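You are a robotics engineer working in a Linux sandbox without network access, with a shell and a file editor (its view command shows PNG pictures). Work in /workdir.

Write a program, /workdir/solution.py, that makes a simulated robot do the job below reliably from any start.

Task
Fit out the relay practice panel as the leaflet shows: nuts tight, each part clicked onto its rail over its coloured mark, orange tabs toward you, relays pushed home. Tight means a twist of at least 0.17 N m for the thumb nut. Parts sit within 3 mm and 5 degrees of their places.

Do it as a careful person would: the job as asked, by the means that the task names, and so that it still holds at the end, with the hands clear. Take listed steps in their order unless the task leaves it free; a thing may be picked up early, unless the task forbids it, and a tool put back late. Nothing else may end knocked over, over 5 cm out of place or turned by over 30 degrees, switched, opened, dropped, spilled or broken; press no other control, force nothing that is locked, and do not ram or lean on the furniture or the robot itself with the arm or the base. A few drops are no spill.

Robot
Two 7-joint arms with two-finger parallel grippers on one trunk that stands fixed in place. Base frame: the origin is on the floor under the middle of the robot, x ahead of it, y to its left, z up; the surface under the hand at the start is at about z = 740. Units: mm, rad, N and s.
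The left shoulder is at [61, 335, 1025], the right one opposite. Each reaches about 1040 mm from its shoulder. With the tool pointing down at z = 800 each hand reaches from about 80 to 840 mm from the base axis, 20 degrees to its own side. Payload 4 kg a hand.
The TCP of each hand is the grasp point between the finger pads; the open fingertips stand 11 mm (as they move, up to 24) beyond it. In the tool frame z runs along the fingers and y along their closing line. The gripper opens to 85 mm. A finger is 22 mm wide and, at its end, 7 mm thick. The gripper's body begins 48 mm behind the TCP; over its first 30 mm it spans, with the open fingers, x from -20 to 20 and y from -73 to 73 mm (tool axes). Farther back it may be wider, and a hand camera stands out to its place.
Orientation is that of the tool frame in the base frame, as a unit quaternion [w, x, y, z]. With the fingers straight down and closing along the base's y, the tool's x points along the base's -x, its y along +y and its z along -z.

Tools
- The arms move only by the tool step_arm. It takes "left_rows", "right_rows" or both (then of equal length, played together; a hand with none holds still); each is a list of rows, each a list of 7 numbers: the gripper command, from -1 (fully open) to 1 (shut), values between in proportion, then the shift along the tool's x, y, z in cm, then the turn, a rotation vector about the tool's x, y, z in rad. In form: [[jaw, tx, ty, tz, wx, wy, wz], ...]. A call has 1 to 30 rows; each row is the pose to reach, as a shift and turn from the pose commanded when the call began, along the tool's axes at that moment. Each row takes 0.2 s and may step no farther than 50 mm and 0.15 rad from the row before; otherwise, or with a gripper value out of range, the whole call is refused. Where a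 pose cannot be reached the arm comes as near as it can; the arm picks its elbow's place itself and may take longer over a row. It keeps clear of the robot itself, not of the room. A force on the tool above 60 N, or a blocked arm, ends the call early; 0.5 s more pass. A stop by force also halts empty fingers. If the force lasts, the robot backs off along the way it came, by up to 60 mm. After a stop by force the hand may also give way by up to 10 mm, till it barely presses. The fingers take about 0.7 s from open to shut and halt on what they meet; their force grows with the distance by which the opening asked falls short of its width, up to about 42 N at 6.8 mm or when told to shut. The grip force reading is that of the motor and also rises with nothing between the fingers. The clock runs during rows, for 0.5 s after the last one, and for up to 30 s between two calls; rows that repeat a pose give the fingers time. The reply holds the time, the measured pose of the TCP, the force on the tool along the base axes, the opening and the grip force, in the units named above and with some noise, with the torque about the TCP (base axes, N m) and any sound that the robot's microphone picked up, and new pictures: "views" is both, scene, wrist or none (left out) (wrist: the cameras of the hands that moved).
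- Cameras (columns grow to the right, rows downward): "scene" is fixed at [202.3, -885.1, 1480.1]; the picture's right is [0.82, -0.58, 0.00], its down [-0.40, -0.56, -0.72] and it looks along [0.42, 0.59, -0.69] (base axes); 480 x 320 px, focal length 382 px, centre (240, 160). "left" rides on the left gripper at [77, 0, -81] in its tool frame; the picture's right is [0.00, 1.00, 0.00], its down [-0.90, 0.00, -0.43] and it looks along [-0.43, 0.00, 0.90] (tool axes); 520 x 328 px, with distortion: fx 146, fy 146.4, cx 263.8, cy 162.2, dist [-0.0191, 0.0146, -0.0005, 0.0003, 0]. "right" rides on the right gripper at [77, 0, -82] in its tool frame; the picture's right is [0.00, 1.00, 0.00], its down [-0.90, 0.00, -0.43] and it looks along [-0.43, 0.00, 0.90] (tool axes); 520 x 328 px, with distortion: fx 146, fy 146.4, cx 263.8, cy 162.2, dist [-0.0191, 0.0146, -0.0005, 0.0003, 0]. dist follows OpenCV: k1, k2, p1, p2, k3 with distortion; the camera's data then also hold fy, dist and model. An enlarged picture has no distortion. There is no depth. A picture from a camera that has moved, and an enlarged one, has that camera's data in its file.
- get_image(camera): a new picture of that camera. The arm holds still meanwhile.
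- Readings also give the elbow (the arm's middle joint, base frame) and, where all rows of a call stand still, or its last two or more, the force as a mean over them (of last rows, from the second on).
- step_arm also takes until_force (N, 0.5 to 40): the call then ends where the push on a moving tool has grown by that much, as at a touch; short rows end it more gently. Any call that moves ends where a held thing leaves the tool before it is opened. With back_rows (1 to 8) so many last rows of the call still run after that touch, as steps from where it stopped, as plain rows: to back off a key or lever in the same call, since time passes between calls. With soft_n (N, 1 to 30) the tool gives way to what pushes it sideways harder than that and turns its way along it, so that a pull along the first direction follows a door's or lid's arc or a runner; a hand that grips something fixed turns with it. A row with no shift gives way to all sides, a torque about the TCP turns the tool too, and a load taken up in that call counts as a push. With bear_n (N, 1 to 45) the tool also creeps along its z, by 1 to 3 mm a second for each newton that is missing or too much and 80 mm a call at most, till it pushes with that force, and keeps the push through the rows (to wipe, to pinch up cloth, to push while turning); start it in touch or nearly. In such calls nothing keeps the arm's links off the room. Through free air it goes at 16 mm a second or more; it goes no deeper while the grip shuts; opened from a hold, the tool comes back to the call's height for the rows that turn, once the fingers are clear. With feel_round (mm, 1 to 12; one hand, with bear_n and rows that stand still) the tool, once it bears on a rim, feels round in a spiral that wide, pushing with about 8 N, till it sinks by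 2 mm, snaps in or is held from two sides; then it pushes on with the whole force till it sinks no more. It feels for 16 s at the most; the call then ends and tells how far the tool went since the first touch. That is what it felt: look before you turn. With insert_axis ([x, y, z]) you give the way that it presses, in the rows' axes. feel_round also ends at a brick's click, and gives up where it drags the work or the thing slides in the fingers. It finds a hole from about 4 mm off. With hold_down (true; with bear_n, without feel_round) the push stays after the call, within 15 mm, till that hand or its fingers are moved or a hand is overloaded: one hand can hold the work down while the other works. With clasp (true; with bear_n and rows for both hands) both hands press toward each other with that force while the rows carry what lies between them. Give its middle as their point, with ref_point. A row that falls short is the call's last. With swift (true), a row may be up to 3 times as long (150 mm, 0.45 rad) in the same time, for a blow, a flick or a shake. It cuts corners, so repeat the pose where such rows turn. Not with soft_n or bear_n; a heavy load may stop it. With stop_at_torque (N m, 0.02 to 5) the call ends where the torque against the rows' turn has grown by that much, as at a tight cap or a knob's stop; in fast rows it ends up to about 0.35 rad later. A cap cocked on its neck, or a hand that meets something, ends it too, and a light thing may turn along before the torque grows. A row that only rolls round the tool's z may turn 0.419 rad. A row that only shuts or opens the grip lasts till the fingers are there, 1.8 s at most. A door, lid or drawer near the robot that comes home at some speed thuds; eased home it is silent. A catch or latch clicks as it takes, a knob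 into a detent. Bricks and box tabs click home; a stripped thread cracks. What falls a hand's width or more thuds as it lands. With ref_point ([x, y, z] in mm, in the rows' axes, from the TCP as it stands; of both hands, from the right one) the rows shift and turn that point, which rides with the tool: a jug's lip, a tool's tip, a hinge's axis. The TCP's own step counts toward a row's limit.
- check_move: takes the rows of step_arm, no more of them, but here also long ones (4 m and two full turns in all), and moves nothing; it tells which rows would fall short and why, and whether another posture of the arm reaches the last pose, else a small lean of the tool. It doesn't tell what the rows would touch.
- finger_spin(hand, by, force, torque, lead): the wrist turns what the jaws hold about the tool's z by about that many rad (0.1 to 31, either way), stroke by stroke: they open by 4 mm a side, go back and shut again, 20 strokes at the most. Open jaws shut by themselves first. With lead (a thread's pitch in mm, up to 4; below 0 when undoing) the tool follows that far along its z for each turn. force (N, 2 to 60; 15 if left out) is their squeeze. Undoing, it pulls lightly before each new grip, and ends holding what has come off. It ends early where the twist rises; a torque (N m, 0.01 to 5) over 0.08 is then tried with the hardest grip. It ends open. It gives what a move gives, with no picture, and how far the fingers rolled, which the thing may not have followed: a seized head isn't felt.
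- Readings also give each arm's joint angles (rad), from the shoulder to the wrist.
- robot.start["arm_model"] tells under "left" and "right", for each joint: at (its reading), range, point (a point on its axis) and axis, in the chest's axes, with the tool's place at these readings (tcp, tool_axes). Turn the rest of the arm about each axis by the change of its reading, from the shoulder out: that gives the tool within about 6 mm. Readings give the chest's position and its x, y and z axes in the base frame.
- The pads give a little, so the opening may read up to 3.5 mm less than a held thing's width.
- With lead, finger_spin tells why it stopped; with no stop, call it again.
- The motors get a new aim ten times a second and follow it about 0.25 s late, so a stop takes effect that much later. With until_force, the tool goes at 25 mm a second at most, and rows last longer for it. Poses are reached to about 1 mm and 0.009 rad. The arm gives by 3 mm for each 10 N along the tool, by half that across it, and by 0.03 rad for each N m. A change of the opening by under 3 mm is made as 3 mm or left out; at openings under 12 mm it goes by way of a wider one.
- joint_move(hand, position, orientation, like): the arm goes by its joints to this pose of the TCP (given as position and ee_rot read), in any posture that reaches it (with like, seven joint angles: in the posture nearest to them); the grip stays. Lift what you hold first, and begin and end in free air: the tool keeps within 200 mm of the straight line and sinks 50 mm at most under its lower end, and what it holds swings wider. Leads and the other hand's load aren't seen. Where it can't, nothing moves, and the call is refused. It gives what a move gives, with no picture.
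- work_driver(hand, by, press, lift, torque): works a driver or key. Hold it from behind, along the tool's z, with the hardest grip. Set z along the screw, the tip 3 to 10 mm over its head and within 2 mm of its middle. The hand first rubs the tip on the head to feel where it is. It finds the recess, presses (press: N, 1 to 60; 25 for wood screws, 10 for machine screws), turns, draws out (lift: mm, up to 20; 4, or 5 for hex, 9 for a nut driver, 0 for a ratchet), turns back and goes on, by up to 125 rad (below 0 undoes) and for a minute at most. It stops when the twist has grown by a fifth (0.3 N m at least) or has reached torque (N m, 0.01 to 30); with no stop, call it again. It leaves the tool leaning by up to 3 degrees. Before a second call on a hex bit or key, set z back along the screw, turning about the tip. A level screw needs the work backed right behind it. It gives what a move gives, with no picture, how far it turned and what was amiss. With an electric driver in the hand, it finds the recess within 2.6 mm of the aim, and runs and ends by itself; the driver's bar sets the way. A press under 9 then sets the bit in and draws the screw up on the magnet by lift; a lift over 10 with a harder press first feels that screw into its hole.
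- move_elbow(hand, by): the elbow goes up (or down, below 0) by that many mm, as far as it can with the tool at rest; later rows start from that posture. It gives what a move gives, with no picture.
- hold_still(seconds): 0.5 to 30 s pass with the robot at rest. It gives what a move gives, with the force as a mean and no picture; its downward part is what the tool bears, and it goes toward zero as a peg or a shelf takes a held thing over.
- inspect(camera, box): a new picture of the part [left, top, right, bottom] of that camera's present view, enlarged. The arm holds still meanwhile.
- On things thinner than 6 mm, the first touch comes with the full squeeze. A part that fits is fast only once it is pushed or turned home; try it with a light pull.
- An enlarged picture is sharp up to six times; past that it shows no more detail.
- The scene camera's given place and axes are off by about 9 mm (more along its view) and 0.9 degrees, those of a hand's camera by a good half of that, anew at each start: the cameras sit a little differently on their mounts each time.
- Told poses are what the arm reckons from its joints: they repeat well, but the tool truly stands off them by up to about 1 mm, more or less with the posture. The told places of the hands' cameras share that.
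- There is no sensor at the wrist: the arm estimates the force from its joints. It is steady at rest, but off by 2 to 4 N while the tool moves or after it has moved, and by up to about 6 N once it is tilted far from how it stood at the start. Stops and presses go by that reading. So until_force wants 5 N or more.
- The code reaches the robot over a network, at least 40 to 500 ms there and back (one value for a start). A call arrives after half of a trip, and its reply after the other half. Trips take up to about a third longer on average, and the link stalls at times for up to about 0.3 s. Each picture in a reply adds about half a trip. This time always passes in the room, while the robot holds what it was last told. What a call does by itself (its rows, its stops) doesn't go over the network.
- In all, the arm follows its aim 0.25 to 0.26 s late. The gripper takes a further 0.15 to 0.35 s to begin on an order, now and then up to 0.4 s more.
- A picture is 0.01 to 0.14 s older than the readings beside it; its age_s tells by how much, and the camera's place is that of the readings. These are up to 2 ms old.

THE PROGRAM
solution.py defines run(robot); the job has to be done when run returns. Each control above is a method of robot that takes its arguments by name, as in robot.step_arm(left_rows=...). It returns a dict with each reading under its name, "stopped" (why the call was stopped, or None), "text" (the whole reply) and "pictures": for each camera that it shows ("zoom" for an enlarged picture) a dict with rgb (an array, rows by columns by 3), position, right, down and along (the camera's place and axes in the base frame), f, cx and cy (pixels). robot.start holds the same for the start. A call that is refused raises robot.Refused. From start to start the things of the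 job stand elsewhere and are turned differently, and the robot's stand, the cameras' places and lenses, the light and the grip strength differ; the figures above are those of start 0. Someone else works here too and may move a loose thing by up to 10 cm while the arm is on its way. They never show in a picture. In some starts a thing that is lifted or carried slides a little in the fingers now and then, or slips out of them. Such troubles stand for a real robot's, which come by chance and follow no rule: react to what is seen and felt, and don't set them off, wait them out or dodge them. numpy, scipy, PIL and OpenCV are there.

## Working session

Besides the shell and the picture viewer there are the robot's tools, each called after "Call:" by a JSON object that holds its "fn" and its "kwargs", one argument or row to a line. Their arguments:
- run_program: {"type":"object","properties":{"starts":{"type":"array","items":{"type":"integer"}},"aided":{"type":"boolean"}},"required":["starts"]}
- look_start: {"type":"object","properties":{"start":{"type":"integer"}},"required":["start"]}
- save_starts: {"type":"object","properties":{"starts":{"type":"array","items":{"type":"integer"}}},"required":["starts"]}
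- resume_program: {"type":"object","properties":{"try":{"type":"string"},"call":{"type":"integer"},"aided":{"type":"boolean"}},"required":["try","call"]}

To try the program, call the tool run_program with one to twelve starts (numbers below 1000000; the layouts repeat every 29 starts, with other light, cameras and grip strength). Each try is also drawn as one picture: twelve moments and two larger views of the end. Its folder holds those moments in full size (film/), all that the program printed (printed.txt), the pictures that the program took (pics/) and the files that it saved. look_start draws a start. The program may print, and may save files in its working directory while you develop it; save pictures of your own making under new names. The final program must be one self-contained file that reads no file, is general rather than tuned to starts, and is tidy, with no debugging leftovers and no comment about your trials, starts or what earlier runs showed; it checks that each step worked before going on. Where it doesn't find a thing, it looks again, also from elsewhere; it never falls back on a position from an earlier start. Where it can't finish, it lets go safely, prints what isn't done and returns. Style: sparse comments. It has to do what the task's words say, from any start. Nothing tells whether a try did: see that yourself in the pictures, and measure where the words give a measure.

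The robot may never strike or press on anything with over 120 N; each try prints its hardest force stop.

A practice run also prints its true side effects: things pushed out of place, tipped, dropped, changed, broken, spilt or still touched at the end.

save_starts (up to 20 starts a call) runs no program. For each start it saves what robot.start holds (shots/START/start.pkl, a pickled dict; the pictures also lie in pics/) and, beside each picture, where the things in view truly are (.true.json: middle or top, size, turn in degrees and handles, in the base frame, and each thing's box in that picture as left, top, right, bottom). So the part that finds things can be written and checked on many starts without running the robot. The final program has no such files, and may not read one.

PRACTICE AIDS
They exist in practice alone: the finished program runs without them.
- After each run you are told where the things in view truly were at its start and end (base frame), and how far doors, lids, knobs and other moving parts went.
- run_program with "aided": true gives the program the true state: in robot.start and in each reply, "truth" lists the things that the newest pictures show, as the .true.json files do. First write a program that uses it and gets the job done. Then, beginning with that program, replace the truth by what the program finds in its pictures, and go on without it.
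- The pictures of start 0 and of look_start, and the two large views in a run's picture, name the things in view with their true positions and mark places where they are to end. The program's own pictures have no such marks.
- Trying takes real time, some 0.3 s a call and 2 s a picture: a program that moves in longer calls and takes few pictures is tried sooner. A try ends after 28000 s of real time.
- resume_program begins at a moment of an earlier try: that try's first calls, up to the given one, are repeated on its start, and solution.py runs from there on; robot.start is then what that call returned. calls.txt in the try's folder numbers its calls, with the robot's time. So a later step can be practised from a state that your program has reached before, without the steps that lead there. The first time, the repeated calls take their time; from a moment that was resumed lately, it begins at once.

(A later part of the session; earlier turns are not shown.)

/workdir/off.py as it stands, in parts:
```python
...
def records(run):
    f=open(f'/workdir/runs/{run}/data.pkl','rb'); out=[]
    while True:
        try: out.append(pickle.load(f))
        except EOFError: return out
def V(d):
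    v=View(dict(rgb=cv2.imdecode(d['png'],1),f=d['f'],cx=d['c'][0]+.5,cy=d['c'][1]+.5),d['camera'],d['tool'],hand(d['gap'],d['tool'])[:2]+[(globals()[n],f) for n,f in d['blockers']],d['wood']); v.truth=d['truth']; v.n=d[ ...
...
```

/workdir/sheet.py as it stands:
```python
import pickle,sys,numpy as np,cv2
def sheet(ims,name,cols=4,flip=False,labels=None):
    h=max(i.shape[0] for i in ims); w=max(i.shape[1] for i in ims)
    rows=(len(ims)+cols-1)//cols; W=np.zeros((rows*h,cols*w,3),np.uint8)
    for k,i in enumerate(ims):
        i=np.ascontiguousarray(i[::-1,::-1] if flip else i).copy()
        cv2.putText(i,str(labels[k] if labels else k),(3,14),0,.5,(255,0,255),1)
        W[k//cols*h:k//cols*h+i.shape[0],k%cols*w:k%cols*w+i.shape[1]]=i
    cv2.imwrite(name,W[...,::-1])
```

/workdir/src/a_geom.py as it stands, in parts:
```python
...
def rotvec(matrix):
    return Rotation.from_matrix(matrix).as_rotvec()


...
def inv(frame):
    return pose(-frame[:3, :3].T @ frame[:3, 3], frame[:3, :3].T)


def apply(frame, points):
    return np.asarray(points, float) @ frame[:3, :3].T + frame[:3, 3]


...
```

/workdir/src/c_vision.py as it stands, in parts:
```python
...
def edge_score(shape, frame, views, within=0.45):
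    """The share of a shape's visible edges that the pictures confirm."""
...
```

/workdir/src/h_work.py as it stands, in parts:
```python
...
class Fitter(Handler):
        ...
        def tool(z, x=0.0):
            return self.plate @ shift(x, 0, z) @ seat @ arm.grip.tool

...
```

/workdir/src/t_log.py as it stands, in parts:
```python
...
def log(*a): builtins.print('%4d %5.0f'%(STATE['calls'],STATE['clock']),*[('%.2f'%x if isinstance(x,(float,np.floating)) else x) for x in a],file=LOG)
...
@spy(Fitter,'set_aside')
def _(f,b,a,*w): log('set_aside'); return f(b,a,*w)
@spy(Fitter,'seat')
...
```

Call:
{"fn": "run_program", "kwargs": {
  "starts": [1,2,12,13,14,16,17,18],
  "aided": true
}}

```text
start 1: the program ran to its end; ended at 2641 s after 1219 calls; force stops 0; side effects: none; picture: runs/022_start1/film.png
truly, at the start (base frame, mm): perforated plate middle [574.0, -39.0, 760.0], turned -89.0 degrees; mounting rail middle [603.0, 152.0, 760.0], turned -7.0 degrees; mounting rail middle [611.0, 222.0, 760.0], turned -7.0 degrees; thumb nut middle [434.0, 205.0, 749.0], turned -16.0 degrees; thumb nut middle [404.0, 334.0, 749.0], turned 103.0 degrees; thumb nut middle [482.0, 299.0, 749.0], turned -114.0 degrees; thumb nut middle [578.0, 472.0, 749.0], turned 159.0 degrees; wide black relay base middle [665.0, -552.0, 754.0], turned 128.0 degrees; narrow black relay base middle [500.0, -241.0, 751.0], turned 42.0 degrees; grey relay base middle [848.0, -448.0, 754.0], turned -160.0 degrees; blue relay base middle [446.0, -544.0, 751.0], turned 4.0 degrees; circuit breaker middle [713.0, 323.0, 778.0], turned -67.0 degrees; earth bar middle [587.0, 333.0, 748.0], turned -151.0 degrees; grey terminal block middle [672.0, -218.0,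 746.0], turned 61.0 degrees; blue terminal block middle [407.0, -108.0, 746.0], turned 15.0 degrees; red terminal block middle [492.0, -406.0, 746.0], turned -77.0 degrees
truly, at the end (base frame, mm): perforated plate middle [573.0, -39.0, 760.0], turned -89.0 degrees; mounting rail middle [526.0, -40.0, 767.0], turned 91.0 degrees; mounting rail middle [621.0, -38.0, 767.0], turned -89.0 degrees; thumb nut middle [621.0, -146.0, 773.0], turned 157.0 degrees; thumb nut middle [527.0, -147.0, 773.0], turned -58.0 degrees; thumb nut middle [525.0, 69.0, 773.0], turned -137.0 degrees; thumb nut middle [619.0, 70.0, 773.0], turned 122.0 degrees; wide black relay base middle [524.0, -60.0, 777.0], turned -89.0 degrees; narrow black relay base middle [523.0, 29.0, 777.0], turned -89.0 degrees; grey relay base middle [524.0, -107.0, 777.0], turned -89.0 degrees; blue relay base middle [523.0, -14.0, 777.0], turned -89.0 degrees; circuit breaker middle [620.0, 32.0, 801.0], turned -89.0 degrees; earth bar middle [621.0, -104.0, 782.0], turned 90.0 degrees; grey terminal block middle [620.0, -31.0, 786.0], turned 91.0 degrees; blue terminal block middle [620.0, -57.0, 786.0], turned 91.0 degrees; red terminal block middle [620.0, -19.0, 786.0], turned -89.0 degrees
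The panel is fitted out.

start 2: the program ran to its end; ended at 2679 s after 1071 calls; force stops 0; side effects: none; picture: runs/022_start2/film.png
truly, at the start (base frame, mm): perforated plate middle [572.0, 91.0, 760.0], turned 83.0 degrees; mounting rail middle [525.0, 290.0, 760.0], turned 0.0 degrees; mounting rail middle [525.0, 360.0, 760.0], turned 0.0 degrees; thumb nut middle [406.0, 204.0, 749.0], turned -56.0 degrees; thumb nut middle [448.0, 590.0, 749.0], turned 161.0 degrees; thumb nut middle [502.0, 472.0, 749.0], turned -159.0 degrees; thumb nut middle [610.0, 489.0, 749.0], turned -69.0 degrees; wide black relay base middle [398.0, -367.0, 754.0], turned -97.0 degrees; narrow black relay base middle [400.0, 75.0, 751.0], turned -131.0 degrees; grey relay base middle [480.0, -252.0, 754.0], turned -2.0 degrees; blue relay base middle [427.0, -143.0, 751.0], turned -21.0 degrees; circuit breaker middle [672.0, 424.0, 778.0], turned -118.0 degrees; earth bar middle [419.0, 517.0, 748.0], turned -87.0 degrees; grey terminal block middle [625.0, -232.0, 746.0], turned -16.0 degrees; blue terminal block middle [703.0, -265.0, 746.0], turned -31.0 degrees; red terminal block middle [811.0, -172.0, 746.0], turned -169.0 degrees
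truly, at the end (base frame, mm): perforated plate middle [583.0, 87.0, 760.0], turned -88.0 degrees; mounting rail middle [631.0, 88.0, 767.0], turned 92.0 degrees; mounting rail middle [537.0, 86.0, 767.0], turned -88.0 degrees; thumb nut middle [540.0, -22.0, 773.0], turned -85.0 degrees; thumb nut middle [627.0, 197.0, 773.0], turned -63.0 degrees; thumb nut middle [634.0, -19.0, 773.0], turned 164.0 degrees; thumb nut middle [533.0, 194.0, 773.0], turned 62.0 degrees; wide black relay base middle [534.0, 65.0, 777.0], turned -88.0 degrees; narrow black relay base middle [531.0, 153.0, 777.0], turned -88.0 degrees; grey relay base middle [536.0, 18.0, 777.0], turned -88.0 degrees; blue relay base middle [533.0, 111.0, 777.0], turned -88.0 degrees; circuit breaker middle [628.0, 159.0, 801.0], turned -88.0 degrees; earth bar middle [633.0, 23.0, 782.0], turned 92.0 degrees; grey terminal block middle [630.0, 96.0, 786.0], turned 93.0 degrees; blue terminal block middle [631.0, 70.0, 786.0], turned 92.0 degrees; red terminal block middle [630.0, 109.0, 786.0], turned 92.0 degrees
The panel is fitted out.

start 12: the program ran to its end; ended at 3054 s after 1156 calls; force stops 0; side effects: none; picture: runs/022_start12/film.png
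truly, at the start (base frame, mm): perforated plate middle [485.0, 32.0, 760.0], turned -91.0 degrees; mounting rail middle [532.0, 253.0, 760.0], turned 10.0 degrees; mounting rail middle [520.0, 322.0, 760.0], turned 10.0 degrees; thumb nut middle [427.0, 491.0, 749.0], turned -150.0 degrees; thumb nut middle [389.0, 400.0, 749.0], turned 1.0 degrees; thumb nut middle [461.0, 443.0, 749.0], turned -161.0 degrees; thumb nut middle [358.0, 200.0, 749.0], turned 96.0 degrees; wide black relay base middle [388.0, -333.0, 754.0], turned 105.0 degrees; narrow black relay base middle [424.0, -165.0, 751.0], turned -179.0 degrees; grey relay base middle [591.0, -434.0, 754.0], turned -1.0 degrees; blue relay base middle [710.0, -168.0, 751.0], turned 59.0 degrees; circuit breaker middle [556.0, 431.0, 778.0], turned -64.0 degrees; earth bar middle [313.0, 436.0, 748.0], turned -38.0 degrees; grey terminal block middle [328.0, -176.0, 746.0], turned -23.0 degrees; blue terminal block middle [633.0, -36.0, 746.0], turned 12.0 degrees; red terminal block middle [479.0, -417.0, 746.0], turned 166.0 degrees
truly, at the end (base frame, mm): perforated plate middle [485.0, 31.0, 760.0], turned -91.0 degrees; mounting rail middle [532.0, 30.0, 767.0], turned 89.0 degrees; mounting rail middle [439.0, 32.0, 767.0], turned -91.0 degrees; thumb nut middle [534.0, 138.0, 773.0], turned 36.0 degrees; thumb nut middle [531.0, -78.0, 773.0], turned -67.0 degrees; thumb nut middle [440.0, 140.0, 773.0], turned -85.0 degrees; thumb nut middle [437.0, -76.0, 773.0], turned 26.0 degrees; wide black relay base middle [435.0, 11.0, 777.0], turned -91.0 degrees; narrow black relay base middle [436.0, 100.0, 777.0], turned -91.0 degrees; grey relay base middle [434.0, -36.0, 777.0], turned -91.0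 degrees; blue relay base middle [436.0, 57.0, 777.0], turned -91.0 degrees; circuit breaker middle [533.0, 100.0, 801.0], turned -91.0 degrees; earth bar middle [531.0, -36.0, 782.0], turned -91.0 degrees; grey terminal block middle [532.0, 24.0, 786.0], turned 89.0 degrees; blue terminal block middle [532.0, 11.0, 786.0], turned 89.0 degrees; red terminal block middle [533.0, 50.0, 786.0], turned 89.0 degrees
The panel is fitted out.

start 13: the program ran to its end; ended at 482 s after 280 calls; force stops 0; side effects: kit rail1 is still touched; picture: runs/022_start13/film.png
truly, at the start (base frame, mm): perforated plate middle [606.0, 34.0, 760.0], turned 3.0 degrees; mounting rail middle [579.0, 245.0, 760.0], turned -3.0 degrees; mounting rail middle [583.0, 315.0, 760.0], turned -3.0 degrees; thumb nut middle [419.0, 331.0, 749.0], turned -6.0 degrees; thumb nut middle [432.0, 379.0, 749.0], turned -53.0 degrees; thumb nut middle [733.0, 215.0, 749.0], turned 177.0 degrees; thumb nut middle [441.0, 160.0, 749.0], turned -50.0 degrees; wide black relay base middle [503.0, -126.0, 754.0], turned 121.0 degrees; narrow black relay base middle [409.0, -88.0, 751.0], turned -32.0 degrees; grey relay base middle [429.0, -402.0, 754.0], turned 78.0 degrees; blue relay base middle [479.0, -210.0, 754.0], turned -88.0 degrees; circuit breaker middle [742.0, 391.0, 778.0], turned -122.0 degrees; earth bar middle [495.0, 451.0, 748.0], turned 119.0 degrees; grey terminal block middle [605.0, -431.0, 746.0], turned -17.0 degrees; blue terminal block middle [470.0, -277.0, 746.0], turned -176.0 degrees; red terminal block middle [842.0, -225.0, 746.0], turned -80.0 degrees
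truly, at the end (base frame, mm): perforated plate middle [606.0, 34.0, 760.0], turned 3.0 degrees; mounting rail middle [579.0, 245.0, 760.0], turned -3.0 degrees; mounting rail middle [397.0, 410.0, 1016.0], turned -94.0 degrees; thumb nut middle [419.0, 331.0, 749.0], turned -6.0 degrees; thumb nut middle [432.0, 379.0, 749.0], turned -53.0 degrees; thumb nut middle [733.0, 215.0, 749.0], turned 177.0 degrees; thumb nut middle [441.0, 160.0, 749.0], turned -50.0 degrees; wide black relay base middle [503.0, -126.0, 754.0], turned 121.0 degrees; narrow black relay base middle [409.0, -88.0, 751.0], turned -32.0 degrees; grey relay base middle [429.0, -402.0, 754.0], turned 78.0 degrees; blue relay base middle [479.0, -210.0, 754.0], turned -88.0 degrees; circuit breaker middle [742.0, 391.0, 778.0], turned -122.0 degrees; earth bar middle [495.0, 451.0, 748.0], turned 119.0 degrees; grey terminal block middle [605.0, -431.0, 746.0], turned -17.0 degrees; blue terminal block middle [470.0, -277.0, 746.0], turned -176.0 degrees; red terminal block middle [842.0, -225.0, 746.0], turned -80.0 degrees
Stopped: there is no room to put the part down. Not done: fit the rail; fit the rail; fit the thumb nut; fit the thumb nut; fit the thumb nut; fit the thumb nut; fit the circuit breaker; fit the earth bar; fit the red block; fit the grey block; fit the grey block; fit the blue block; fit the narrow black base; fit the blue base; fit the wide black base; fit the grey base; fit the clear relay; fit the clear relay; fit the amber relay; fit the timer; turn the orange tabs toward the robot

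start 14: the program ran to its end; ended at 2357 s after 1091 calls; force stops 0; side effects: none; picture: runs/022_start14/film.png
truly, at the start (base frame, mm): perforated plate middle [471.0, -6.0, 760.0], turned -68.0 degrees; mounting rail middle [468.0, 212.0, 760.0], turned 0.0 degrees; mounting rail middle [468.0, 282.0, 760.0], turned 0.0 degrees; thumb nut middle [326.0, 405.0, 749.0], turned 101.0 degrees; thumb nut middle [531.0, 461.0, 749.0], turned 51.0 degrees; thumb nut middle [320.0, 204.0, 749.0], turned 174.0 degrees; thumb nut middle [377.0, 437.0, 749.0], turned -158.0 degrees; wide black relay base middle [360.0, -312.0, 754.0], turned -106.0 degrees; narrow black relay base middle [377.0, -480.0, 751.0], turned -174.0 degrees; grey relay base middle [296.0, -416.0, 754.0], turned 0.0 degrees; blue relay base middle [415.0, -219.0, 751.0], turned 13.0 degrees; circuit breaker middle [487.0, 361.0, 778.0], turned -101.0 degrees; earth bar middle [699.0, 300.0, 748.0], turned -137.0 degrees; grey terminal block middle [552.0, -340.0, 746.0], turned -173.0 degrees; blue terminal block middle [558.0, -412.0, 746.0], turned 83.0 degrees; red terminal block middle [648.0, -473.0, 746.0], turned 76.0 degrees
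truly, at the end (base frame, mm): perforated plate middle [477.0, -7.0, 760.0], turned -87.0 degrees; mounting rail middle [524.0, -5.0, 767.0], turned 93.0 degrees; mounting rail middle [431.0, -10.0, 767.0], turned -87.0 degrees; thumb nut middle [530.0, -113.0, 773.0], turned 43.0 degrees; thumb nut middle [518.0, 103.0, 773.0], turned -87.0 degrees; thumb nut middle [436.0, -118.0, 773.0], turned -56.0 degrees; thumb nut middle [425.0, 98.0, 773.0], turned -176.0 degrees; wide black relay base middle [429.0, -31.0, 777.0], turned -87.0 degrees; narrow black relay base middle [424.0, 58.0, 777.0], turned -87.0 degrees; grey relay base middle [431.0, -78.0, 777.0], turned -87.0 degrees; blue relay base middle [426.0, 15.0, 777.0], turned -87.0 degrees; circuit breaker middle [521.0, 65.0, 801.0], turned -87.0 degrees; earth bar middle [528.0, -71.0, 782.0], turned 95.0 degrees; grey terminal block middle [525.0, -11.0, 786.0], turned 93.0 degrees; blue terminal block middle [525.0, -24.0, 786.0], turned 93.0 degrees; red terminal block middle [523.0, 15.0, 786.0], turned 93.0 degrees
The panel is fitted out.

start 16: the program ran to its end; ended at 2404 s after 1069 calls; force stops 0; side effects: none; picture: runs/022_start16/film.png
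truly, at the start (base frame, mm): perforated plate middle [580.0, 51.0, 760.0], turned -99.0 degrees; mounting rail middle [575.0, 240.0, 760.0], turned 0.0 degrees; mounting rail middle [575.0, 310.0, 760.0], turned 0.0 degrees; thumb nut middle [676.0, 543.0, 749.0], turned 43.0 degrees; thumb nut middle [609.0, 391.0, 749.0], turned 90.0 degrees; thumb nut middle [727.0, 317.0, 749.0], turned 110.0 degrees; thumb nut middle [515.0, 389.0, 749.0], turned 24.0 degrees; wide black relay base middle [450.0, -324.0, 754.0], turned 121.0 degrees; narrow black relay base middle [737.0, -276.0, 751.0], turned 121.0 degrees; grey relay base middle [539.0, -451.0, 754.0], turned -156.0 degrees; blue relay base middle [404.0, -58.0, 751.0], turned 43.0 degrees; circuit breaker middle [727.0, 388.0, 778.0], turned -109.0 degrees; earth bar middle [412.0, 187.0, 748.0], turned -93.0 degrees; grey terminal block middle [671.0, -451.0, 746.0], turned -175.0 degrees; blue terminal block middle [668.0, -364.0, 746.0], turned 35.0 degrees; red terminal block middle [466.0, -193.0, 746.0], turned -20.0 degrees
truly, at the end (base frame, mm): perforated plate middle [572.0, 55.0, 760.0], turned -92.0 degrees; mounting rail middle [620.0, 54.0, 767.0], turned 88.0 degrees; mounting rail middle [525.0, 56.0, 767.0], turned -92.0 degrees; thumb nut middle [622.0, 162.0, 773.0], turned 171.0 degrees; thumb nut middle [528.0, 165.0, 773.0], turned -130.0 degrees; thumb nut middle [522.0, -51.0, 773.0], turned 72.0 degrees; thumb nut middle [616.0, -54.0, 773.0], turned -120.0 degrees; wide black relay base middle [522.0, 36.0, 777.0], turned -91.0 degrees; narrow black relay base middle [524.0, 125.0, 777.0], turned -92.0 degrees; grey relay base middle [520.0, -11.0, 777.0], turned -92.0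 degrees; blue relay base middle [523.0, 82.0, 777.0], turned -92.0 degrees; circuit breaker middle [621.0, 124.0, 801.0], turned -92.0 degrees; earth bar middle [617.0, -12.0, 782.0], turned 88.0 degrees; grey terminal block middle [619.0, 60.0, 786.0], turned 89.0 degrees; blue terminal block middle [619.0, 34.0, 786.0], turned 89.0 degrees; red terminal block middle [620.0, 73.0, 786.0], turned 88.0 degrees
The panel is fitted out.

start 17: the program ran to its end; ended at 2638 s after 1082 calls; force stops 0; side effects: none; picture: runs/022_start17/film.png
truly, at the start (base frame, mm): perforated plate middle [508.0, 56.0, 760.0], turned -91.0 degrees; mounting rail middle [458.0, 256.0, 760.0], turned 1.0 degrees; mounting rail middle [457.0, 326.0, 760.0], turned 1.0 degrees; thumb nut middle [401.0, 477.0, 749.0], turned 3.0 degrees; thumb nut middle [362.0, 549.0, 749.0], turned 116.0 degrees; thumb nut middle [435.0, 410.0, 749.0], turned 110.0 degrees; thumb nut middle [345.0, 193.0, 749.0], turned 120.0 degrees; wide black relay base middle [341.0, -284.0, 754.0], turned -44.0 degrees; narrow black relay base middle [360.0, -1.0, 751.0], turned -161.0 degrees; grey relay base middle [396.0, -488.0, 754.0], turned 45.0 degrees; blue relay base middle [559.0, -306.0, 751.0], turned 3.0 degrees; circuit breaker middle [658.0, 392.0, 778.0], turned -114.0 degrees; earth bar middle [643.0, 300.0, 748.0], turned 107.0 degrees; grey terminal block middle [576.0, -210.0, 746.0], turned -145.0 degrees; blue terminal block middle [579.0, -116.0, 746.0], turned 174.0 degrees; red terminal block middle [387.0, -175.0, 746.0], turned 101.0 degrees
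truly, at the end (base frame, mm): perforated plate middle [507.0, 54.0, 760.0], turned -91.0 degrees; mounting rail middle [460.0, 54.0, 767.0], turned 89.0 degrees; mounting rail middle [554.0, 53.0, 767.0], turned -91.0 degrees; thumb nut middle [461.0, 162.0, 773.0], turned 166.0 degrees; thumb nut middle [555.0, 161.0, 773.0], turned -97.0 degrees; thumb nut middle [552.0, -55.0, 773.0], turned -177.0 degrees; thumb nut middle [458.0, -54.0, 773.0], turned 158.0 degrees; wide black relay base middle [456.0, 33.0, 777.0], turned -90.0 degrees; narrow black relay base middle [458.0, 122.0, 777.0], turned -91.0 degrees; grey relay base middle [456.0, -14.0, 777.0], turned -91.0 degrees; blue relay base middle [457.0, 79.0, 777.0], turned -91.0 degrees; circuit breaker middle [555.0, 123.0, 801.0], turned -91.0 degrees; earth bar middle [553.0, -13.0, 782.0], turned 89.0 degrees; grey terminal block middle [554.0, 60.0, 786.0], turned 89.0 degrees; blue terminal block middle [553.0, 34.0, 786.0], turned 90.0 degrees; red terminal block middle [554.0, 73.0, 786.0], turned 89.0 degrees
The panel is fitted out.

start 18: the program ran to its end; ended at 2220 s after 1023 calls; force stops 0; side effects: none; picture: runs/022_start18/film.png
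truly, at the start (base frame, mm): perforated plate middle [477.0, 99.0, 760.0], turned -89.0 degrees; mounting rail middle [488.0, 298.0, 760.0], turned 13.0 degrees; mounting rail middle [473.0, 366.0, 760.0], turned 13.0 degrees; thumb nut middle [318.0, 434.0, 749.0], turned 28.0 degrees; thumb nut middle [648.0, 421.0, 749.0], turned 41.0 degrees; thumb nut middle [362.0, 518.0, 749.0], turned 33.0 degrees; thumb nut middle [406.0, 459.0, 749.0], turned 97.0 degrees; wide black relay base middle [394.0, -278.0, 754.0], turned -72.0 degrees; narrow black relay base middle [458.0, -376.0, 751.0], turned -108.0 degrees; grey relay base middle [769.0, -134.0, 754.0], turned -91.0 degrees; blue relay base middle [371.0, -151.0, 751.0], turned -121.0 degrees; circuit breaker middle [567.0, 470.0, 778.0], turned -57.0 degrees; earth bar middle [616.0, 569.0, 748.0], turned 153.0 degrees; grey terminal block middle [553.0, -80.0, 746.0], turned 95.0 degrees; blue terminal block middle [343.0, -361.0, 746.0], turned -120.0 degrees; red terminal block middle [567.0, -337.0, 746.0], turned -148.0 degrees
truly, at the end (base frame, mm): perforated plate middle [475.0, 98.0, 760.0], turned -89.0 degrees; mounting rail middle [429.0, 97.0, 767.0], turned 91.0 degrees; mounting rail middle [523.0, 98.0, 767.0], turned 91.0 degrees; thumb nut middle [523.0, -9.0, 773.0], turned -4.0 degrees; thumb nut middle [429.0, -10.0, 773.0], turned 100.0 degrees; thumb nut middle [521.0, 207.0, 773.0], turned 158.0 degrees; thumb nut middle [427.0, 206.0, 773.0], turned 37.0 degrees; wide black relay base middle [425.0, 76.0, 777.0], turned -89.0 degrees; narrow black relay base middle [424.0, 165.0, 777.0], turned -89.0 degrees; grey relay base middle [426.0, 29.0, 777.0], turned -89.0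 degrees; blue relay base middle [425.0, 122.0, 777.0], turned -90.0 degrees; circuit breaker middle [521.0, 169.0, 801.0], turned -89.0 degrees; earth bar middle [523.0, 33.0, 782.0], turned 91.0 degrees; grey terminal block middle [522.0, 92.0, 786.0], turned -89.0 degrees; blue terminal block middle [522.0, 79.0, 786.0], turned -89.0 degrees; red terminal block middle [522.0, 118.0, 786.0], turned 91.0 degrees
The panel is fitted out.
```

```bash
cd /workdir; cat > tr.sh <<'E'
#!/bin/bash
for d in "$@"; do echo "== $d $(tail -1 $d/log.txt)"; awk '/=====/{part=$4" "$5} /TROUBLE|push False|SHIFTED|GUISE|PRESS ON TOP|set_aside|stock: missing \[.+\]|Traceback/{print part": "$0}' $d/log.txt | sed 's/ real//; s/@.*persist/@/; s/  */ /g' | cut -c1-${W:-170} | head -${N:-14}; done
E
chmod +x tr.sh; ./tr.sh runs/022*
```

```text
== runs/022_start1 1219  2641 end real 3070 cpu 279 MB 293
thumb nut: 267 614 TROUBLE the left arm stopped: stopped in row 5 (left hand): the held thing left the tool; the commanded pose is now the measured one @ advance fetch pi
thumb nut: 427 1208 SHIFTED False
thumb nut: 441 1231 SHIFTED False
narrow black: 792 1974 SHIFTED False
amber relay: 1046 2388 SHIFTED False
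amber relay: 1052 2406 SHIFTED False
amber relay: 1059 2414 SHIFTED False
amber relay: 1063 2418 SHIFTED False
amber relay: 1070 2425 SHIFTED False
amber relay: 1074 2430 SHIFTED False
amber relay: 1081 2437 SHIFTED False
amber relay: 1085 2441 SHIFTED False
amber relay: 1092 2449 SHIFTED False
amber relay: 1096 2453 SHIFTED False
== runs/022_start12 1156  3053 end real 3301 cpu 271 MB 295
earth bar: 496 1677 SHIFTED False
earth bar: 513 1706 push False 6.0:8 5.9:14 5.2:18 3.3:21 0.4:21 -2.2:25 -2.1:1 side [ 1.1 -3.2] [ 0.3 4.3 -2.1 0.3 0.1 0.1]
earth bar: 514 1706 SHIFTED False
earth bar: 518 1710 SHIFTED False
earth bar: 522 1722 SHIFTED False
grey block: 630 1946 TROUBLE something has been moved @ advance fetch pick
blue block: 716 2136 SHIFTED False
blue base: 789 2276 SHIFTED False
blue base: 791 2283 SHIFTED True
blue base: 791 2283 set_aside
clear relay: 979 2670 TROUBLE the right arm stopped: stopped in row 11 (left hand): the held thing left the tool; the commanded pose is now the measured one @ advance sea
clear relay: 1022 2769 SHIFTED False
amber relay: 1056 2834 SHIFTED False
amber relay: 1070 2868 SHIFTED False
== runs/022_start13  280   482 end real 733 cpu 170 MB 264
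rail: 162 301 TROUBLE the left arm stopped: stopped in row 18 (left hand): the held thing left the tool; the commanded pose is now the measured one @ advance seat travel 
rail: 178 328 stock: missing ['rail']
rail: 230 400 SHIFTED False
rail: 230 400 set_aside
rail: 230 400 TROUBLE there is no room to put the part down @ advance set_aside
rail: 233 405 set_aside
rail: 233 405 TROUBLE there is no room to put the part down @ advance set_aside
rail: 235 409 set_aside
rail: 235 409 TROUBLE there is no room to put the part down @ advance set_aside
rail: 237 412 set_aside
rail: 237 412 TROUBLE there is no room to put the part down @ advance set_aside
rail: 239 415 set_aside
rail: 239 415 TROUBLE there is no room to put the part down @ advance set_aside
rail: 241 418 set_aside
== runs/022_start14 1091  2357 end real 2786 cpu 261 MB 293
thumb nut: 397 1109 TROUBLE something has been moved @ advance fetch pick
earth bar: 510 1437 SHIFTED False
earth bar: 523 1454 SHIFTED False
narrow black: 733 1786 SHIFTED False
clear relay: 909 2052 SHIFTED False
turn : 1090 2350 set_aside
turn : 1090 2350 set_aside
== runs/022_start16 1069  2404 end real 2769 cpu 251 MB 293
turn : 1067 2395 set_aside
turn : 1067 2395 set_aside
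== runs/022_start17 1082  2638 end real 2983 cpu 275 MB 293
grey block: 616 1773 TROUBLE something has been moved @ advance fetch pick
clear relay: 922 2319 set_aside
turn : 1080 2625 set_aside
turn : 1080 2625 set_aside
== runs/022_start18 1023  2220 end real 2571 cpu 236 MB 278
turn : 1022 2215 set_aside
turn : 1022 2215 set_aside
== runs/022_start2 1071  2679 end real 3047 cpu 243 MB 295
turn : 1069 2668 set_aside
turn : 1069 2668 set_aside
```

View /workdir/runs/022_start2/film.png

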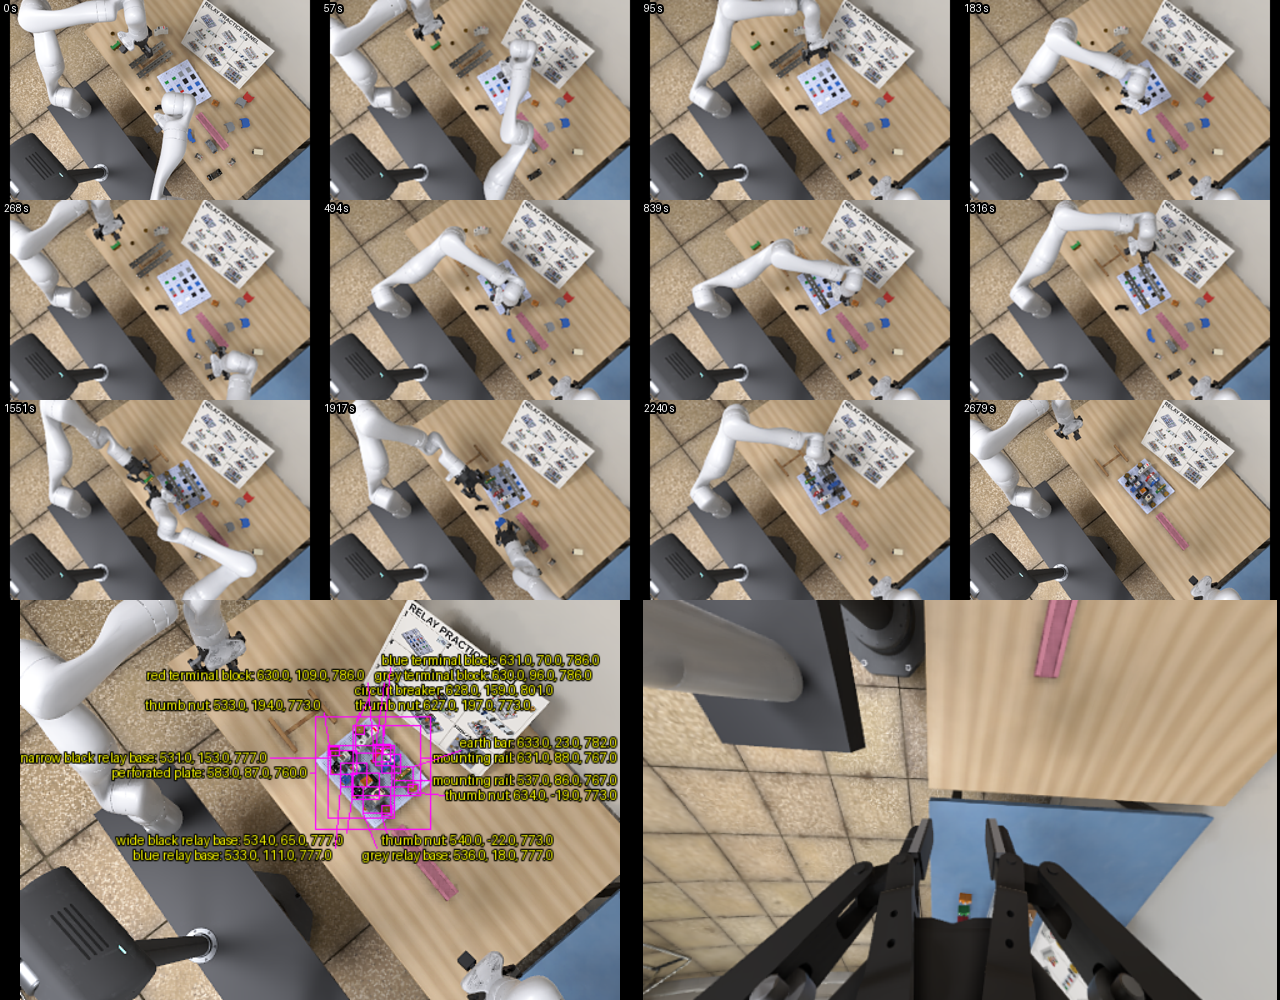

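```bash
cd /workdir && sed -i "s/def _(f,b,a,\*w): log('set_aside'); return/def _(f,b,a,*w): a.load and log('set_aside'); return/" src/t_log.py; cat > lg.sh <<'E'
#!/bin/bash
awk -v a=$2 -v b=$3 '$1>=a && $1<=b' runs/$1/log.txt | sed 's/@.*persist/@/; s/  */ /g; s/\[ /[/g; s/ \]/]/g' | cut -c1-${W:-190}
E
chmod +x lg.sh; ./lg.sh 022_start13 150 231; echo; ./lg.sh 022_start1 1030 1165 | grep -v SHIFTED
```

```text
 150 271 identify [614. -426.] 12 -> grey block 0.68 [604.3 -431.6 746.] [0.] 6.3s
 150 271 stock: missing []
 150 271 ===== rail real 489 cpu 108
 150 271 pick rail [582. 313.8 759.7] left y[0 1 0] z[0. 0. -1.] w35 cost 0.80 room 11.00
 158 292 take [-0.4 0.3 -0.5 0.1 0.1 0.1] gap 34.80 F [-0.4 -2.2 0.7]
 161 295 held [0.8 0.1 -0. -0. -0. -0.1] 0.59
 161 295 seat left y[0 1 0] z[-0. -0. -1.] w35
 162 301 > step_arm stopped in row 18 (left hand): the held thing left the tool; the commanded pose is now the measured one ['heard: thud']
 162 301 TROUBLE the left arm stopped: stopped in row 18 (left hand): the held thing left the tool; the commanded pose is now the measured one @ advance seat travel move
 174 315 identify [626. 196.] 13 -> None 9.3s
 178 328 identify [600. 158.] 13 -> None 9.7s
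 178 328 stock: missing ['rail']
 219 368 identify [640. 204.] 1 -> rail 0.26 [600.6 162.8 743.8] [0.] 1.4s
 219 368 identify [640. 204.] 1 -> rail 0.40 [595. 156.2 759.8] [0.] 1.4s
 219 368 stock: missing []
 219 368 stock: missing []
 219 368 pick rail [595. 156. 759.8] left y[0 1 0] z[0. 0. -1.] w35 cost 3.60 room 10.95
 227 397 take [0.4 -0.6 -1. -0.2 0.3 -0.2] gap 34.80 F [-0.3 -0.8 -1.2]
 230 400 held [6.1 0.2 -7.7 0. -0.2 0.4] 0.60
 230 400 SHIFTED False
 230 400 set_aside
 230 400 TROUBLE there is no room to put the part down @ advance set_aside

1030 2365 take [-0.6 -0.3 -0.1 -0.3 0.2 0.5] gap 28.10 F [-0.1 -1.2 0.6]
1033 2368 held [0.5 -0.5 0. -0. 0. 0.] 0.75
1033 2368 hand_over [484.8 -276.6 843.4] y[0 1 0] z[0. 0. -1.] w27 3.00
1035 2372 held [-1.1 -0.1 1.6 -0. -1.5 0.] 0.78
1037 2378 held [-0. -0. 0. -0. -0. 0.] 0.77
1042 2385 take [0.3 -0.1 0. 0.1 0.1 0.1] gap 28.10 F [-2.3 3. -0.7]
1045 2388 held [-0.6 0.1 -0.3 -0. -3.9 -0.] 0.69
1046 2388 seat left y[0 1 0] z[-0.1 -0. -1.] w27
1052 2406 held [0.9 -0.1 -0.1 0. 5.1 -0.] 0.75
1052 2406 seat left y[0 1 0] z[0. 0. -1.] w27
1055 2408 held [0.1 -0. -0. 0. 0. -0.] 0.66
1059 2414 held [-0.7 0. 0. -0. -4.4 -0.] 0.71
1060 2416 seat left y[0 1 0] z[-0.1 0. -1.] w27
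1063 2418 held [1.3 -0. -0.6 0. 5.2 -0.] 0.77
1063 2418 seat left y[0 1 0] z[0. 0. -1.] w27
1066 2420 held [-0. -0. 0. 0. -0. -0.] 0.69
1070 2425 held [-1.3 0. 0.5 -0. -5.2 -0.] 0.72
1071 2428 seat left y[0 1 0] z[-0.1 0. -1.] w27
1074 2430 held [1.2 -0. -0.5 0. 5.1 -0.] 0.75
1074 2430 seat left y[0 1 0] z[0. 0. -1.] w27
1077 2432 held [0. 0. 0. 0. -0. -0.] 0.68
1081 2437 held [-1.2 0. 0.5 -0. -5.1 -0.] 0.74
1082 2440 seat left y[0 1 0] z[-0.1 0. -1.] w27
1085 2441 held [1.4 -0. -0.6 0. 5.3 -0.] 0.76
1085 2441 seat left y[0 1 0] z[0. 0. -1.] w27
1088 2444 held [-0. -0. 0. 0. -0. -0.] 0.70
1092 2449 held [-1.4 0. 0.7 -0. -5.3 -0.] 0.72
1093 2452 seat left y[0 1 0] z[-0.1 0. -1.] w27
1096 2453 held [1.1 -0. -0.4 0. 4.8 -0.] 0.75
1096 2453 seat left y[0 1 0] z[0. 0. -1.] w27
1099 2456 held [0. -0. 0. 0. -0. -0.] 0.70
1103 2461 held [-1.1 0. 0.4 -0. -4.8 -0.] 0.71
1104 2464 seat left y[0 1 0] z[-0.1 0. -1.] w27
1107 2465 held [1.2 0. -0.5 0. 5. -0.] 0.76
1107 2465 seat left y[0 1 0] z[0. 0. -1.] w27
1110 2467 held [0. -0. 0. 0. -0. -0.] 0.70
1114 2472 held [0. 0. 0. 0. -0. -0.] 0.69
1117 2477 touch [-0.5 0.2 7.5 0.1 -0. 0.2] F [-0.7 1.6 0.7]
1120 2478 held [-1.3 0. 0.5 -0. -5.1 -0.] 0.71
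1121 2481 seat left y[0 1 0] z[-0.1 0. -1.] w27
1124 2483 held [0. 0. 0. 0. -0. 0.] 0.76
1128 2488 held [0. -0. -0. -0. 0. -0.] 0.68
1131 2492 touch [0.7 0. 6.1 -0.1 0.1 -0.1] F [1.2 1.6 0.5]
1137 2500 > step_arm None ['heard: snap']
1138 2501 push True 6.1:5 6.0:12 5.9:18 5.8:23 5.8:29 0.5:26 0.5:1 side [-1.9 4.2] [0.6 0.1 0.5 0.4 -0.4 -0.1]
1142 2505 SEATED [1.4 -0.9 0. 0. 0. -0.1] 0.75
1142 2505 ===== timer real 2905 cpu 263
1142 2505 pick timer [491.9 -336.1 750.6] right y[0 1 0] z[-1. 0. 0.] w28 cost 3.00 room 26.83
1152 2534 take [-0.6 0. -0.3 0.2 0. -0.1] gap 28.10 F [-1.2 -0.6 0.4]
1155 2538 held [0.1 -0.4 -0. 0. -0. -0.] 0.72
1155 2538 hand_over [486.8 -231.9 913.5] y[0 1 0] z[0. 0. -1.] w28 3.00
1156 2540 > step_arm stopped in row 5 (right hand): the held thing left the tool; the commanded pose is now the measured one ['heard: thud']
1156 2540 TROUBLE the right arm stopped: stopped in row 5 (right hand): the held thing left the tool; the commanded pose is now the measured one @ advance hand_over travel move
```

```bash
cd /workdir && cat h1.py h6.py; OMP_NUM_THREADS=1 python3 h1.py 022_start1 1045 1052 1055 1059 1124 1128
```

```text
from off import *
run=sys.argv[1]; ns=[int(a) for a in sys.argv[2:]]
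ims=[]
for t,d in records(run):
    if t=='held':
        for dv in d['views']:
            if dv['n'] in ns:
                v=V(dv); ims.append(draw(v,[(globals()[d['shape']],d['frame'])]))
                cv2.putText(ims[-1],str(v.n),(5,20),0,.6,(255,0,0),2)
                if v.truth:
                    m=apply(d['frame'],globals()[d['shape']].middle)
                    for q in v.truth:
                        if np.linalg.norm(np.array(q['centre'])-m)<25: print(v.n,q['name'],v.tool[:3,:3].T@(np.array(q['centre'])-m),q.get('yaw'),q.get('tilt'),q['size'])
grid(ims)
from off import *
CLEAR_RELAY=Shape([slab(10.3,13.25,0,35.5)],loop(rectangle(0,0,10.3,13.25,6.3)),pitch=1.5)
import off; off.CLEAR_RELAY=CLEAR_RELAY
rng=np.random.default_rng(0); res=collections.defaultdict(list)
def d3(sh,a,b,v):
    ax=v.tool[:3,:3]; return np.r_[ax.T@(apply(b,sh.middle)-apply(a,sh.middle)),57.3*(ax.T@rotvec(b[:3,:3]@a[:3,:3].T))[1]]
t0=time.time()
for s in sys.argv[1:]:
    for t,d in records(f'020_start{s}'):
        if t!='held' or (s=='0' and d['views'][0]['n']>470): continue
        v=V(d['views'][0]); sh=globals()[d['shape']]
        f,sc=fit_in_hand(sh,d['frame'],v); e=d3(sh,d['frame'],f,v)
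        ax=v.tool[:3,:3]; m=apply(f,sh.middle); a=rng.uniform(0,7); sl=np.array([np.cos(a),0,np.sin(a)])*rng.uniform(3,8)
        g=pose(m+ax@sl,rotation(ax[:,1]*rng.uniform(-.12,.12)))@pose(-m)@f
        f2,sc2=fit_in_hand(sh,g,v); e2=d3(sh,f,f2,v)
        G=inv(f)@v.tool; key=d['shape'],'xyz'[abs(G[:3,1]).argmax()],'xyz'[abs(G[:3,2]).argmax()]
        res[key].append((s,v.n,e,sc,e2,sc2))
for k,r in sorted(res.items()):
    E=np.array([x[2] for x in r]); E2=np.array([x[4] for x in r])
    print(*k,len(r),'z mean %.1f sd %.1f pitch sd %.1f score min %.2f | slip err p50 %.1f p90 %.1f'%(E[:,2].mean(),E[:,2].std(),E[:,3].std(),min(x[3] for x in r),*np.percentile(np.linalg.norm(E2[:,:3],axis=1),(50,90))))
    for x in r:
        if np.linalg.norm(x[2][:3])>2.5 or abs(x[2][3])>2.5: print('      real',x[0],x[1],x[2].round(1),'%.2f'%x[3])
        elif np.linalg.norm(x[4][:3])>3 or abs(x[4][3])>3: print('      synth',x[0],x[1],x[4].round(1),'%.2f %.2f'%(x[3],x[5]))
print(time.time()-t0)
```

View /workdir/v/a.png

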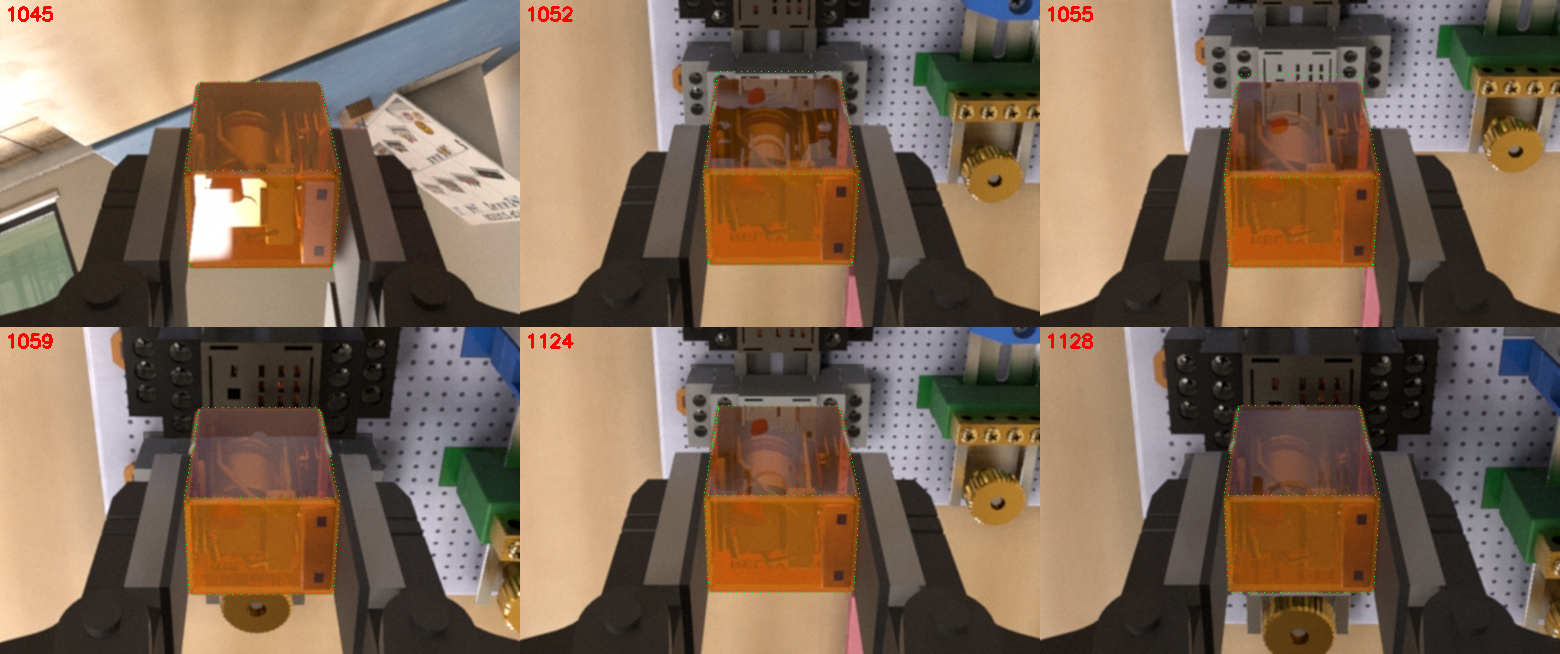

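```bash
cd /workdir && cat > i4.py <<'E'
from off import *
def d3(sh,a,b,v):
    ax=v.tool[:3,:3]; return np.r_[ax.T@(apply(b,sh.middle)-apply(a,sh.middle)),57.3*(ax.T@rotvec(b[:3,:3]@a[:3,:3].T))[1]]
for r in sys.argv[1:]:
    last=None; n=0
    for t,d in records(r[5:]):
        if t!='held': continue
        v=V(d['views'][0]); sh=globals()[d['shape']]; n+=1
        first=last is None or abs(inv(v.tool)@d['guess']-last).max()>1e-3; last=inv(v.tool)@d['frame']
        e=d3(sh,d['guess'],d['frame'],v)
        if np.linalg.norm(e[:3])>1.6 or abs(e[3])>1.5:
            if r.endswith('start1') and 1060<v.n<1125: continue
            print(r[14:],v.n,d['shape'][:8],'F' if first else '-',*e.round(1),'| %.2f %.2f'%(edge_score(sh,d['guess'],[v]),edge_score(sh,d['frame'],[v])))
E
OMP_NUM_THREADS=1 python3 i4.py runs/022*
```

```text
1 414 NUT F 0.1 -0.0 0.5 2.0 | 0.57 0.60
1 416 NUT - -0.4 0.1 0.7 2.1 | 0.55 0.59
1 426 NUT F -1.4 -0.2 2.2 -5.6 | 0.50 0.70
1 440 NUT F -0.4 -0.1 1.0 3.6 | 0.37 0.52
1 459 NUT - -1.0 -0.1 1.0 -3.2 | 0.77 0.86
1 650 BLOCK F -1.0 -0.0 1.8 -0.3 | 0.33 0.66
1 729 BLOCK - 0.2 -0.0 1.6 3.0 | 0.25 0.78
1 792 NARROW_B - -0.4 -0.2 8.3 -3.0 | 0.19 0.45
1 796 NARROW_B - -2.5 -0.0 0.6 2.9 | 0.40 0.45
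1 836 NARROW_B F -0.5 0.2 1.8 -0.7 | 0.26 0.52
1 1035 AMBER_RE - -1.1 -0.1 1.6 -1.5 | 0.58 0.78
1 1045 AMBER_RE F -0.6 0.1 -0.3 -3.9 | 0.59 0.69
1 1052 AMBER_RE - 0.9 -0.1 -0.1 5.1 | 0.70 0.75
1 1059 AMBER_RE - -0.7 0.0 0.0 -4.4 | 0.67 0.71
12 450 BREAKER F -0.3 -0.4 -1.0 -1.7 | 0.37 0.73
12 453 BREAKER - 0.5 -0.0 0.6 1.6 | 0.68 0.74
12 496 EARTH_BA - -2.8 -0.4 2.0 -2.8 | 0.60 0.65
12 514 EARTH_BA - 4.9 0.3 -5.9 -10.9 | 0.45 0.60
12 518 EARTH_BA F 3.3 0.4 -4.7 -12.7 | 0.42 0.64
12 522 EARTH_BA - -0.6 0.0 3.9 2.3 | 0.45 0.64
12 716 BLOCK - 1.9 -0.0 3.9 0.6 | 0.08 0.82
12 789 NARROW_B F -3.3 0.0 -2.5 -4.2 | 0.10 0.32
12 1022 CLEAR_RE - -1.4 0.7 7.8 3.2 | 0.27 0.72
12 1056 AMBER_RE - 2.7 -0.1 0.5 8.4 | 0.36 0.71
12 1069 AMBER_RE F 2.4 0.0 -1.4 -8.5 | 0.42 0.73
12 1085 AMBER_RE - -1.2 -0.5 0.8 -4.4 | 0.66 0.78
13 230 RAIL F 6.1 0.2 -7.7 -0.2 | 0.24 0.60
14 211 NUT F -1.0 -0.3 1.6 -0.0 | 0.61 0.71
14 282 NUT F -0.7 -0.3 1.6 0.2 | 0.45 0.73
14 510 EARTH_BA - 1.2 -0.0 -1.3 3.6 | 0.63 0.69
14 522 EARTH_BA F -1.6 0.0 0.9 -3.6 | 0.25 0.36
14 644 BLOCK F -1.5 -0.2 0.7 0.3 | 0.42 0.71
14 689 BLOCK F -1.5 -0.1 1.1 -0.0 | 0.54 0.78
14 733 NARROW_B F -2.5 0.3 2.2 -0.4 | 0.37 0.55
14 790 NARROW_B F -0.4 -0.3 2.5 1.4 | 0.27 0.47
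14 909 CLEAR_RE - -1.7 0.6 3.5 1.8 | 0.57 0.70
17 460 BREAKER F 0.9 0.0 -1.6 0.1 | 0.42 0.55
17 501 EARTH_BA F 0.1 -0.0 1.9 0.5 | 0.52 0.73
17 546 BLOCK F -0.5 0.1 1.9 0.4 | 0.32 0.72
17 683 BLOCK F 1.8 0.0 0.0 0.0 | 0.16 0.72
17 772 NARROW_B F -1.3 -0.0 1.5 -0.0 | 0.58 0.65
18 701 NARROW_B F -1.9 -0.2 1.9 -0.2 | 0.40 0.51
18 743 NARROW_B F -1.5 0.4 1.7 -0.4 | 0.55 0.64
18 761 NARROW_B - 0.2 0.0 0.2 -1.9 | 0.46 0.65
18 816 WIDE_BAS F 1.4 0.1 -1.0 -2.1 | 0.41 0.68
18 1004 TIMER - -1.2 0.2 1.3 -1.8 | 0.35 0.58
2 678 BLOCK F -1.6 -0.0 1.4 0.1 | 0.35 0.88
2 1025 TIMER F -1.5 0.1 1.6 1.2 | 0.58 0.65
```

```bash
cd /workdir && ./lg.sh 022_start12 480 545;  OMP_NUM_THREADS=1 python3 h1.py 022_start12 492 496 503 514 518 522 789 791 785 >/dev/null
```

```text
 480 1644 held [-0.8 0. 0.4 -0. 1.2 -0.] 0.72
 482 1650 held [-0. -0. -0. -0. 0. -0.] 0.70
 487 1659 take [-0.1 -0.6 -0.9 0.1 0.2 -0.1] gap 15.90 F [2.3 -0.4 0.9]
 490 1663 held [-0.4 -0.1 -0. -0. 0. 0.] 0.68
 491 1663 seat right y[1 0 0] z[-0. 0. -1.] w16
 496 1677 held [-2.8 -0.4 2. -0. -2.8 0.] 0.65
 496 1677 SHIFTED False
 496 1677 seat right y[1 0 0] z[-0. 0.1 -1.] w16
 499 1681 held [0. 0. -0. 0. 0. -0.] 0.61
 503 1688 held [-0. 0.1 -0. 0. 0. -0.] 0.57
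 506 1695 touch [-0.4 0.5 6.1 -0.2 -0.4 0.2] F [0.6 -1.2 1.3]
 513 1706 push False 6.0:8 5.9:14 5.2:18 3.3:21 0.4:21 -2.2:25 -2.1:1 side [1.1 -3.2] [0.3 4.3 -2.1 0.3 0.1 0.1]
 514 1706 held [4.9 0.3 -5.9 0. -10.9 0.] 0.60
 514 1706 SHIFTED False
 518 1710 held [3.3 0.4 -4.7 -0. -12.7 0.] 0.64
 518 1710 SHIFTED False
 519 1714 seat right y[1 0 0] z[-0. 0.3 -1.] w16
 522 1722 held [-0.6 0. 3.9 -0. 2.3 0.] 0.64
 522 1722 SHIFTED False
 522 1722 seat right y[1 0 0] z[-0. 0.2 -1.] w16
 525 1726 held [-0. 0. -0. -0. -0. 0.] 0.63
 529 1732 held [0. 0. -0. -0. -0. -0.] 0.66
 532 1739 touch [-0.4 0.2 0.9 0. -0.2 0.1] F [-0.2 -0.6 0.5]
 535 1744 > step_arm None ['heard: snap']
 536 1746 push True 0.5:6 0.3:13 -0.6:18 -0.6:0 side [-0.6 -2.5] [-0.1 0.5 -0.6 -0.9 -0. 0.1]
 540 1750 SEATED [-0.1 -0.2 0. -0. -0. 0.] 0.79
 540 1750 ===== red block real 1893 cpu 163
 540 1750 pick red block [478.7 -416.9 746.] right y[0 1 0] z[1. 0. 0.] w50 cost 3.00 room 22.75
```

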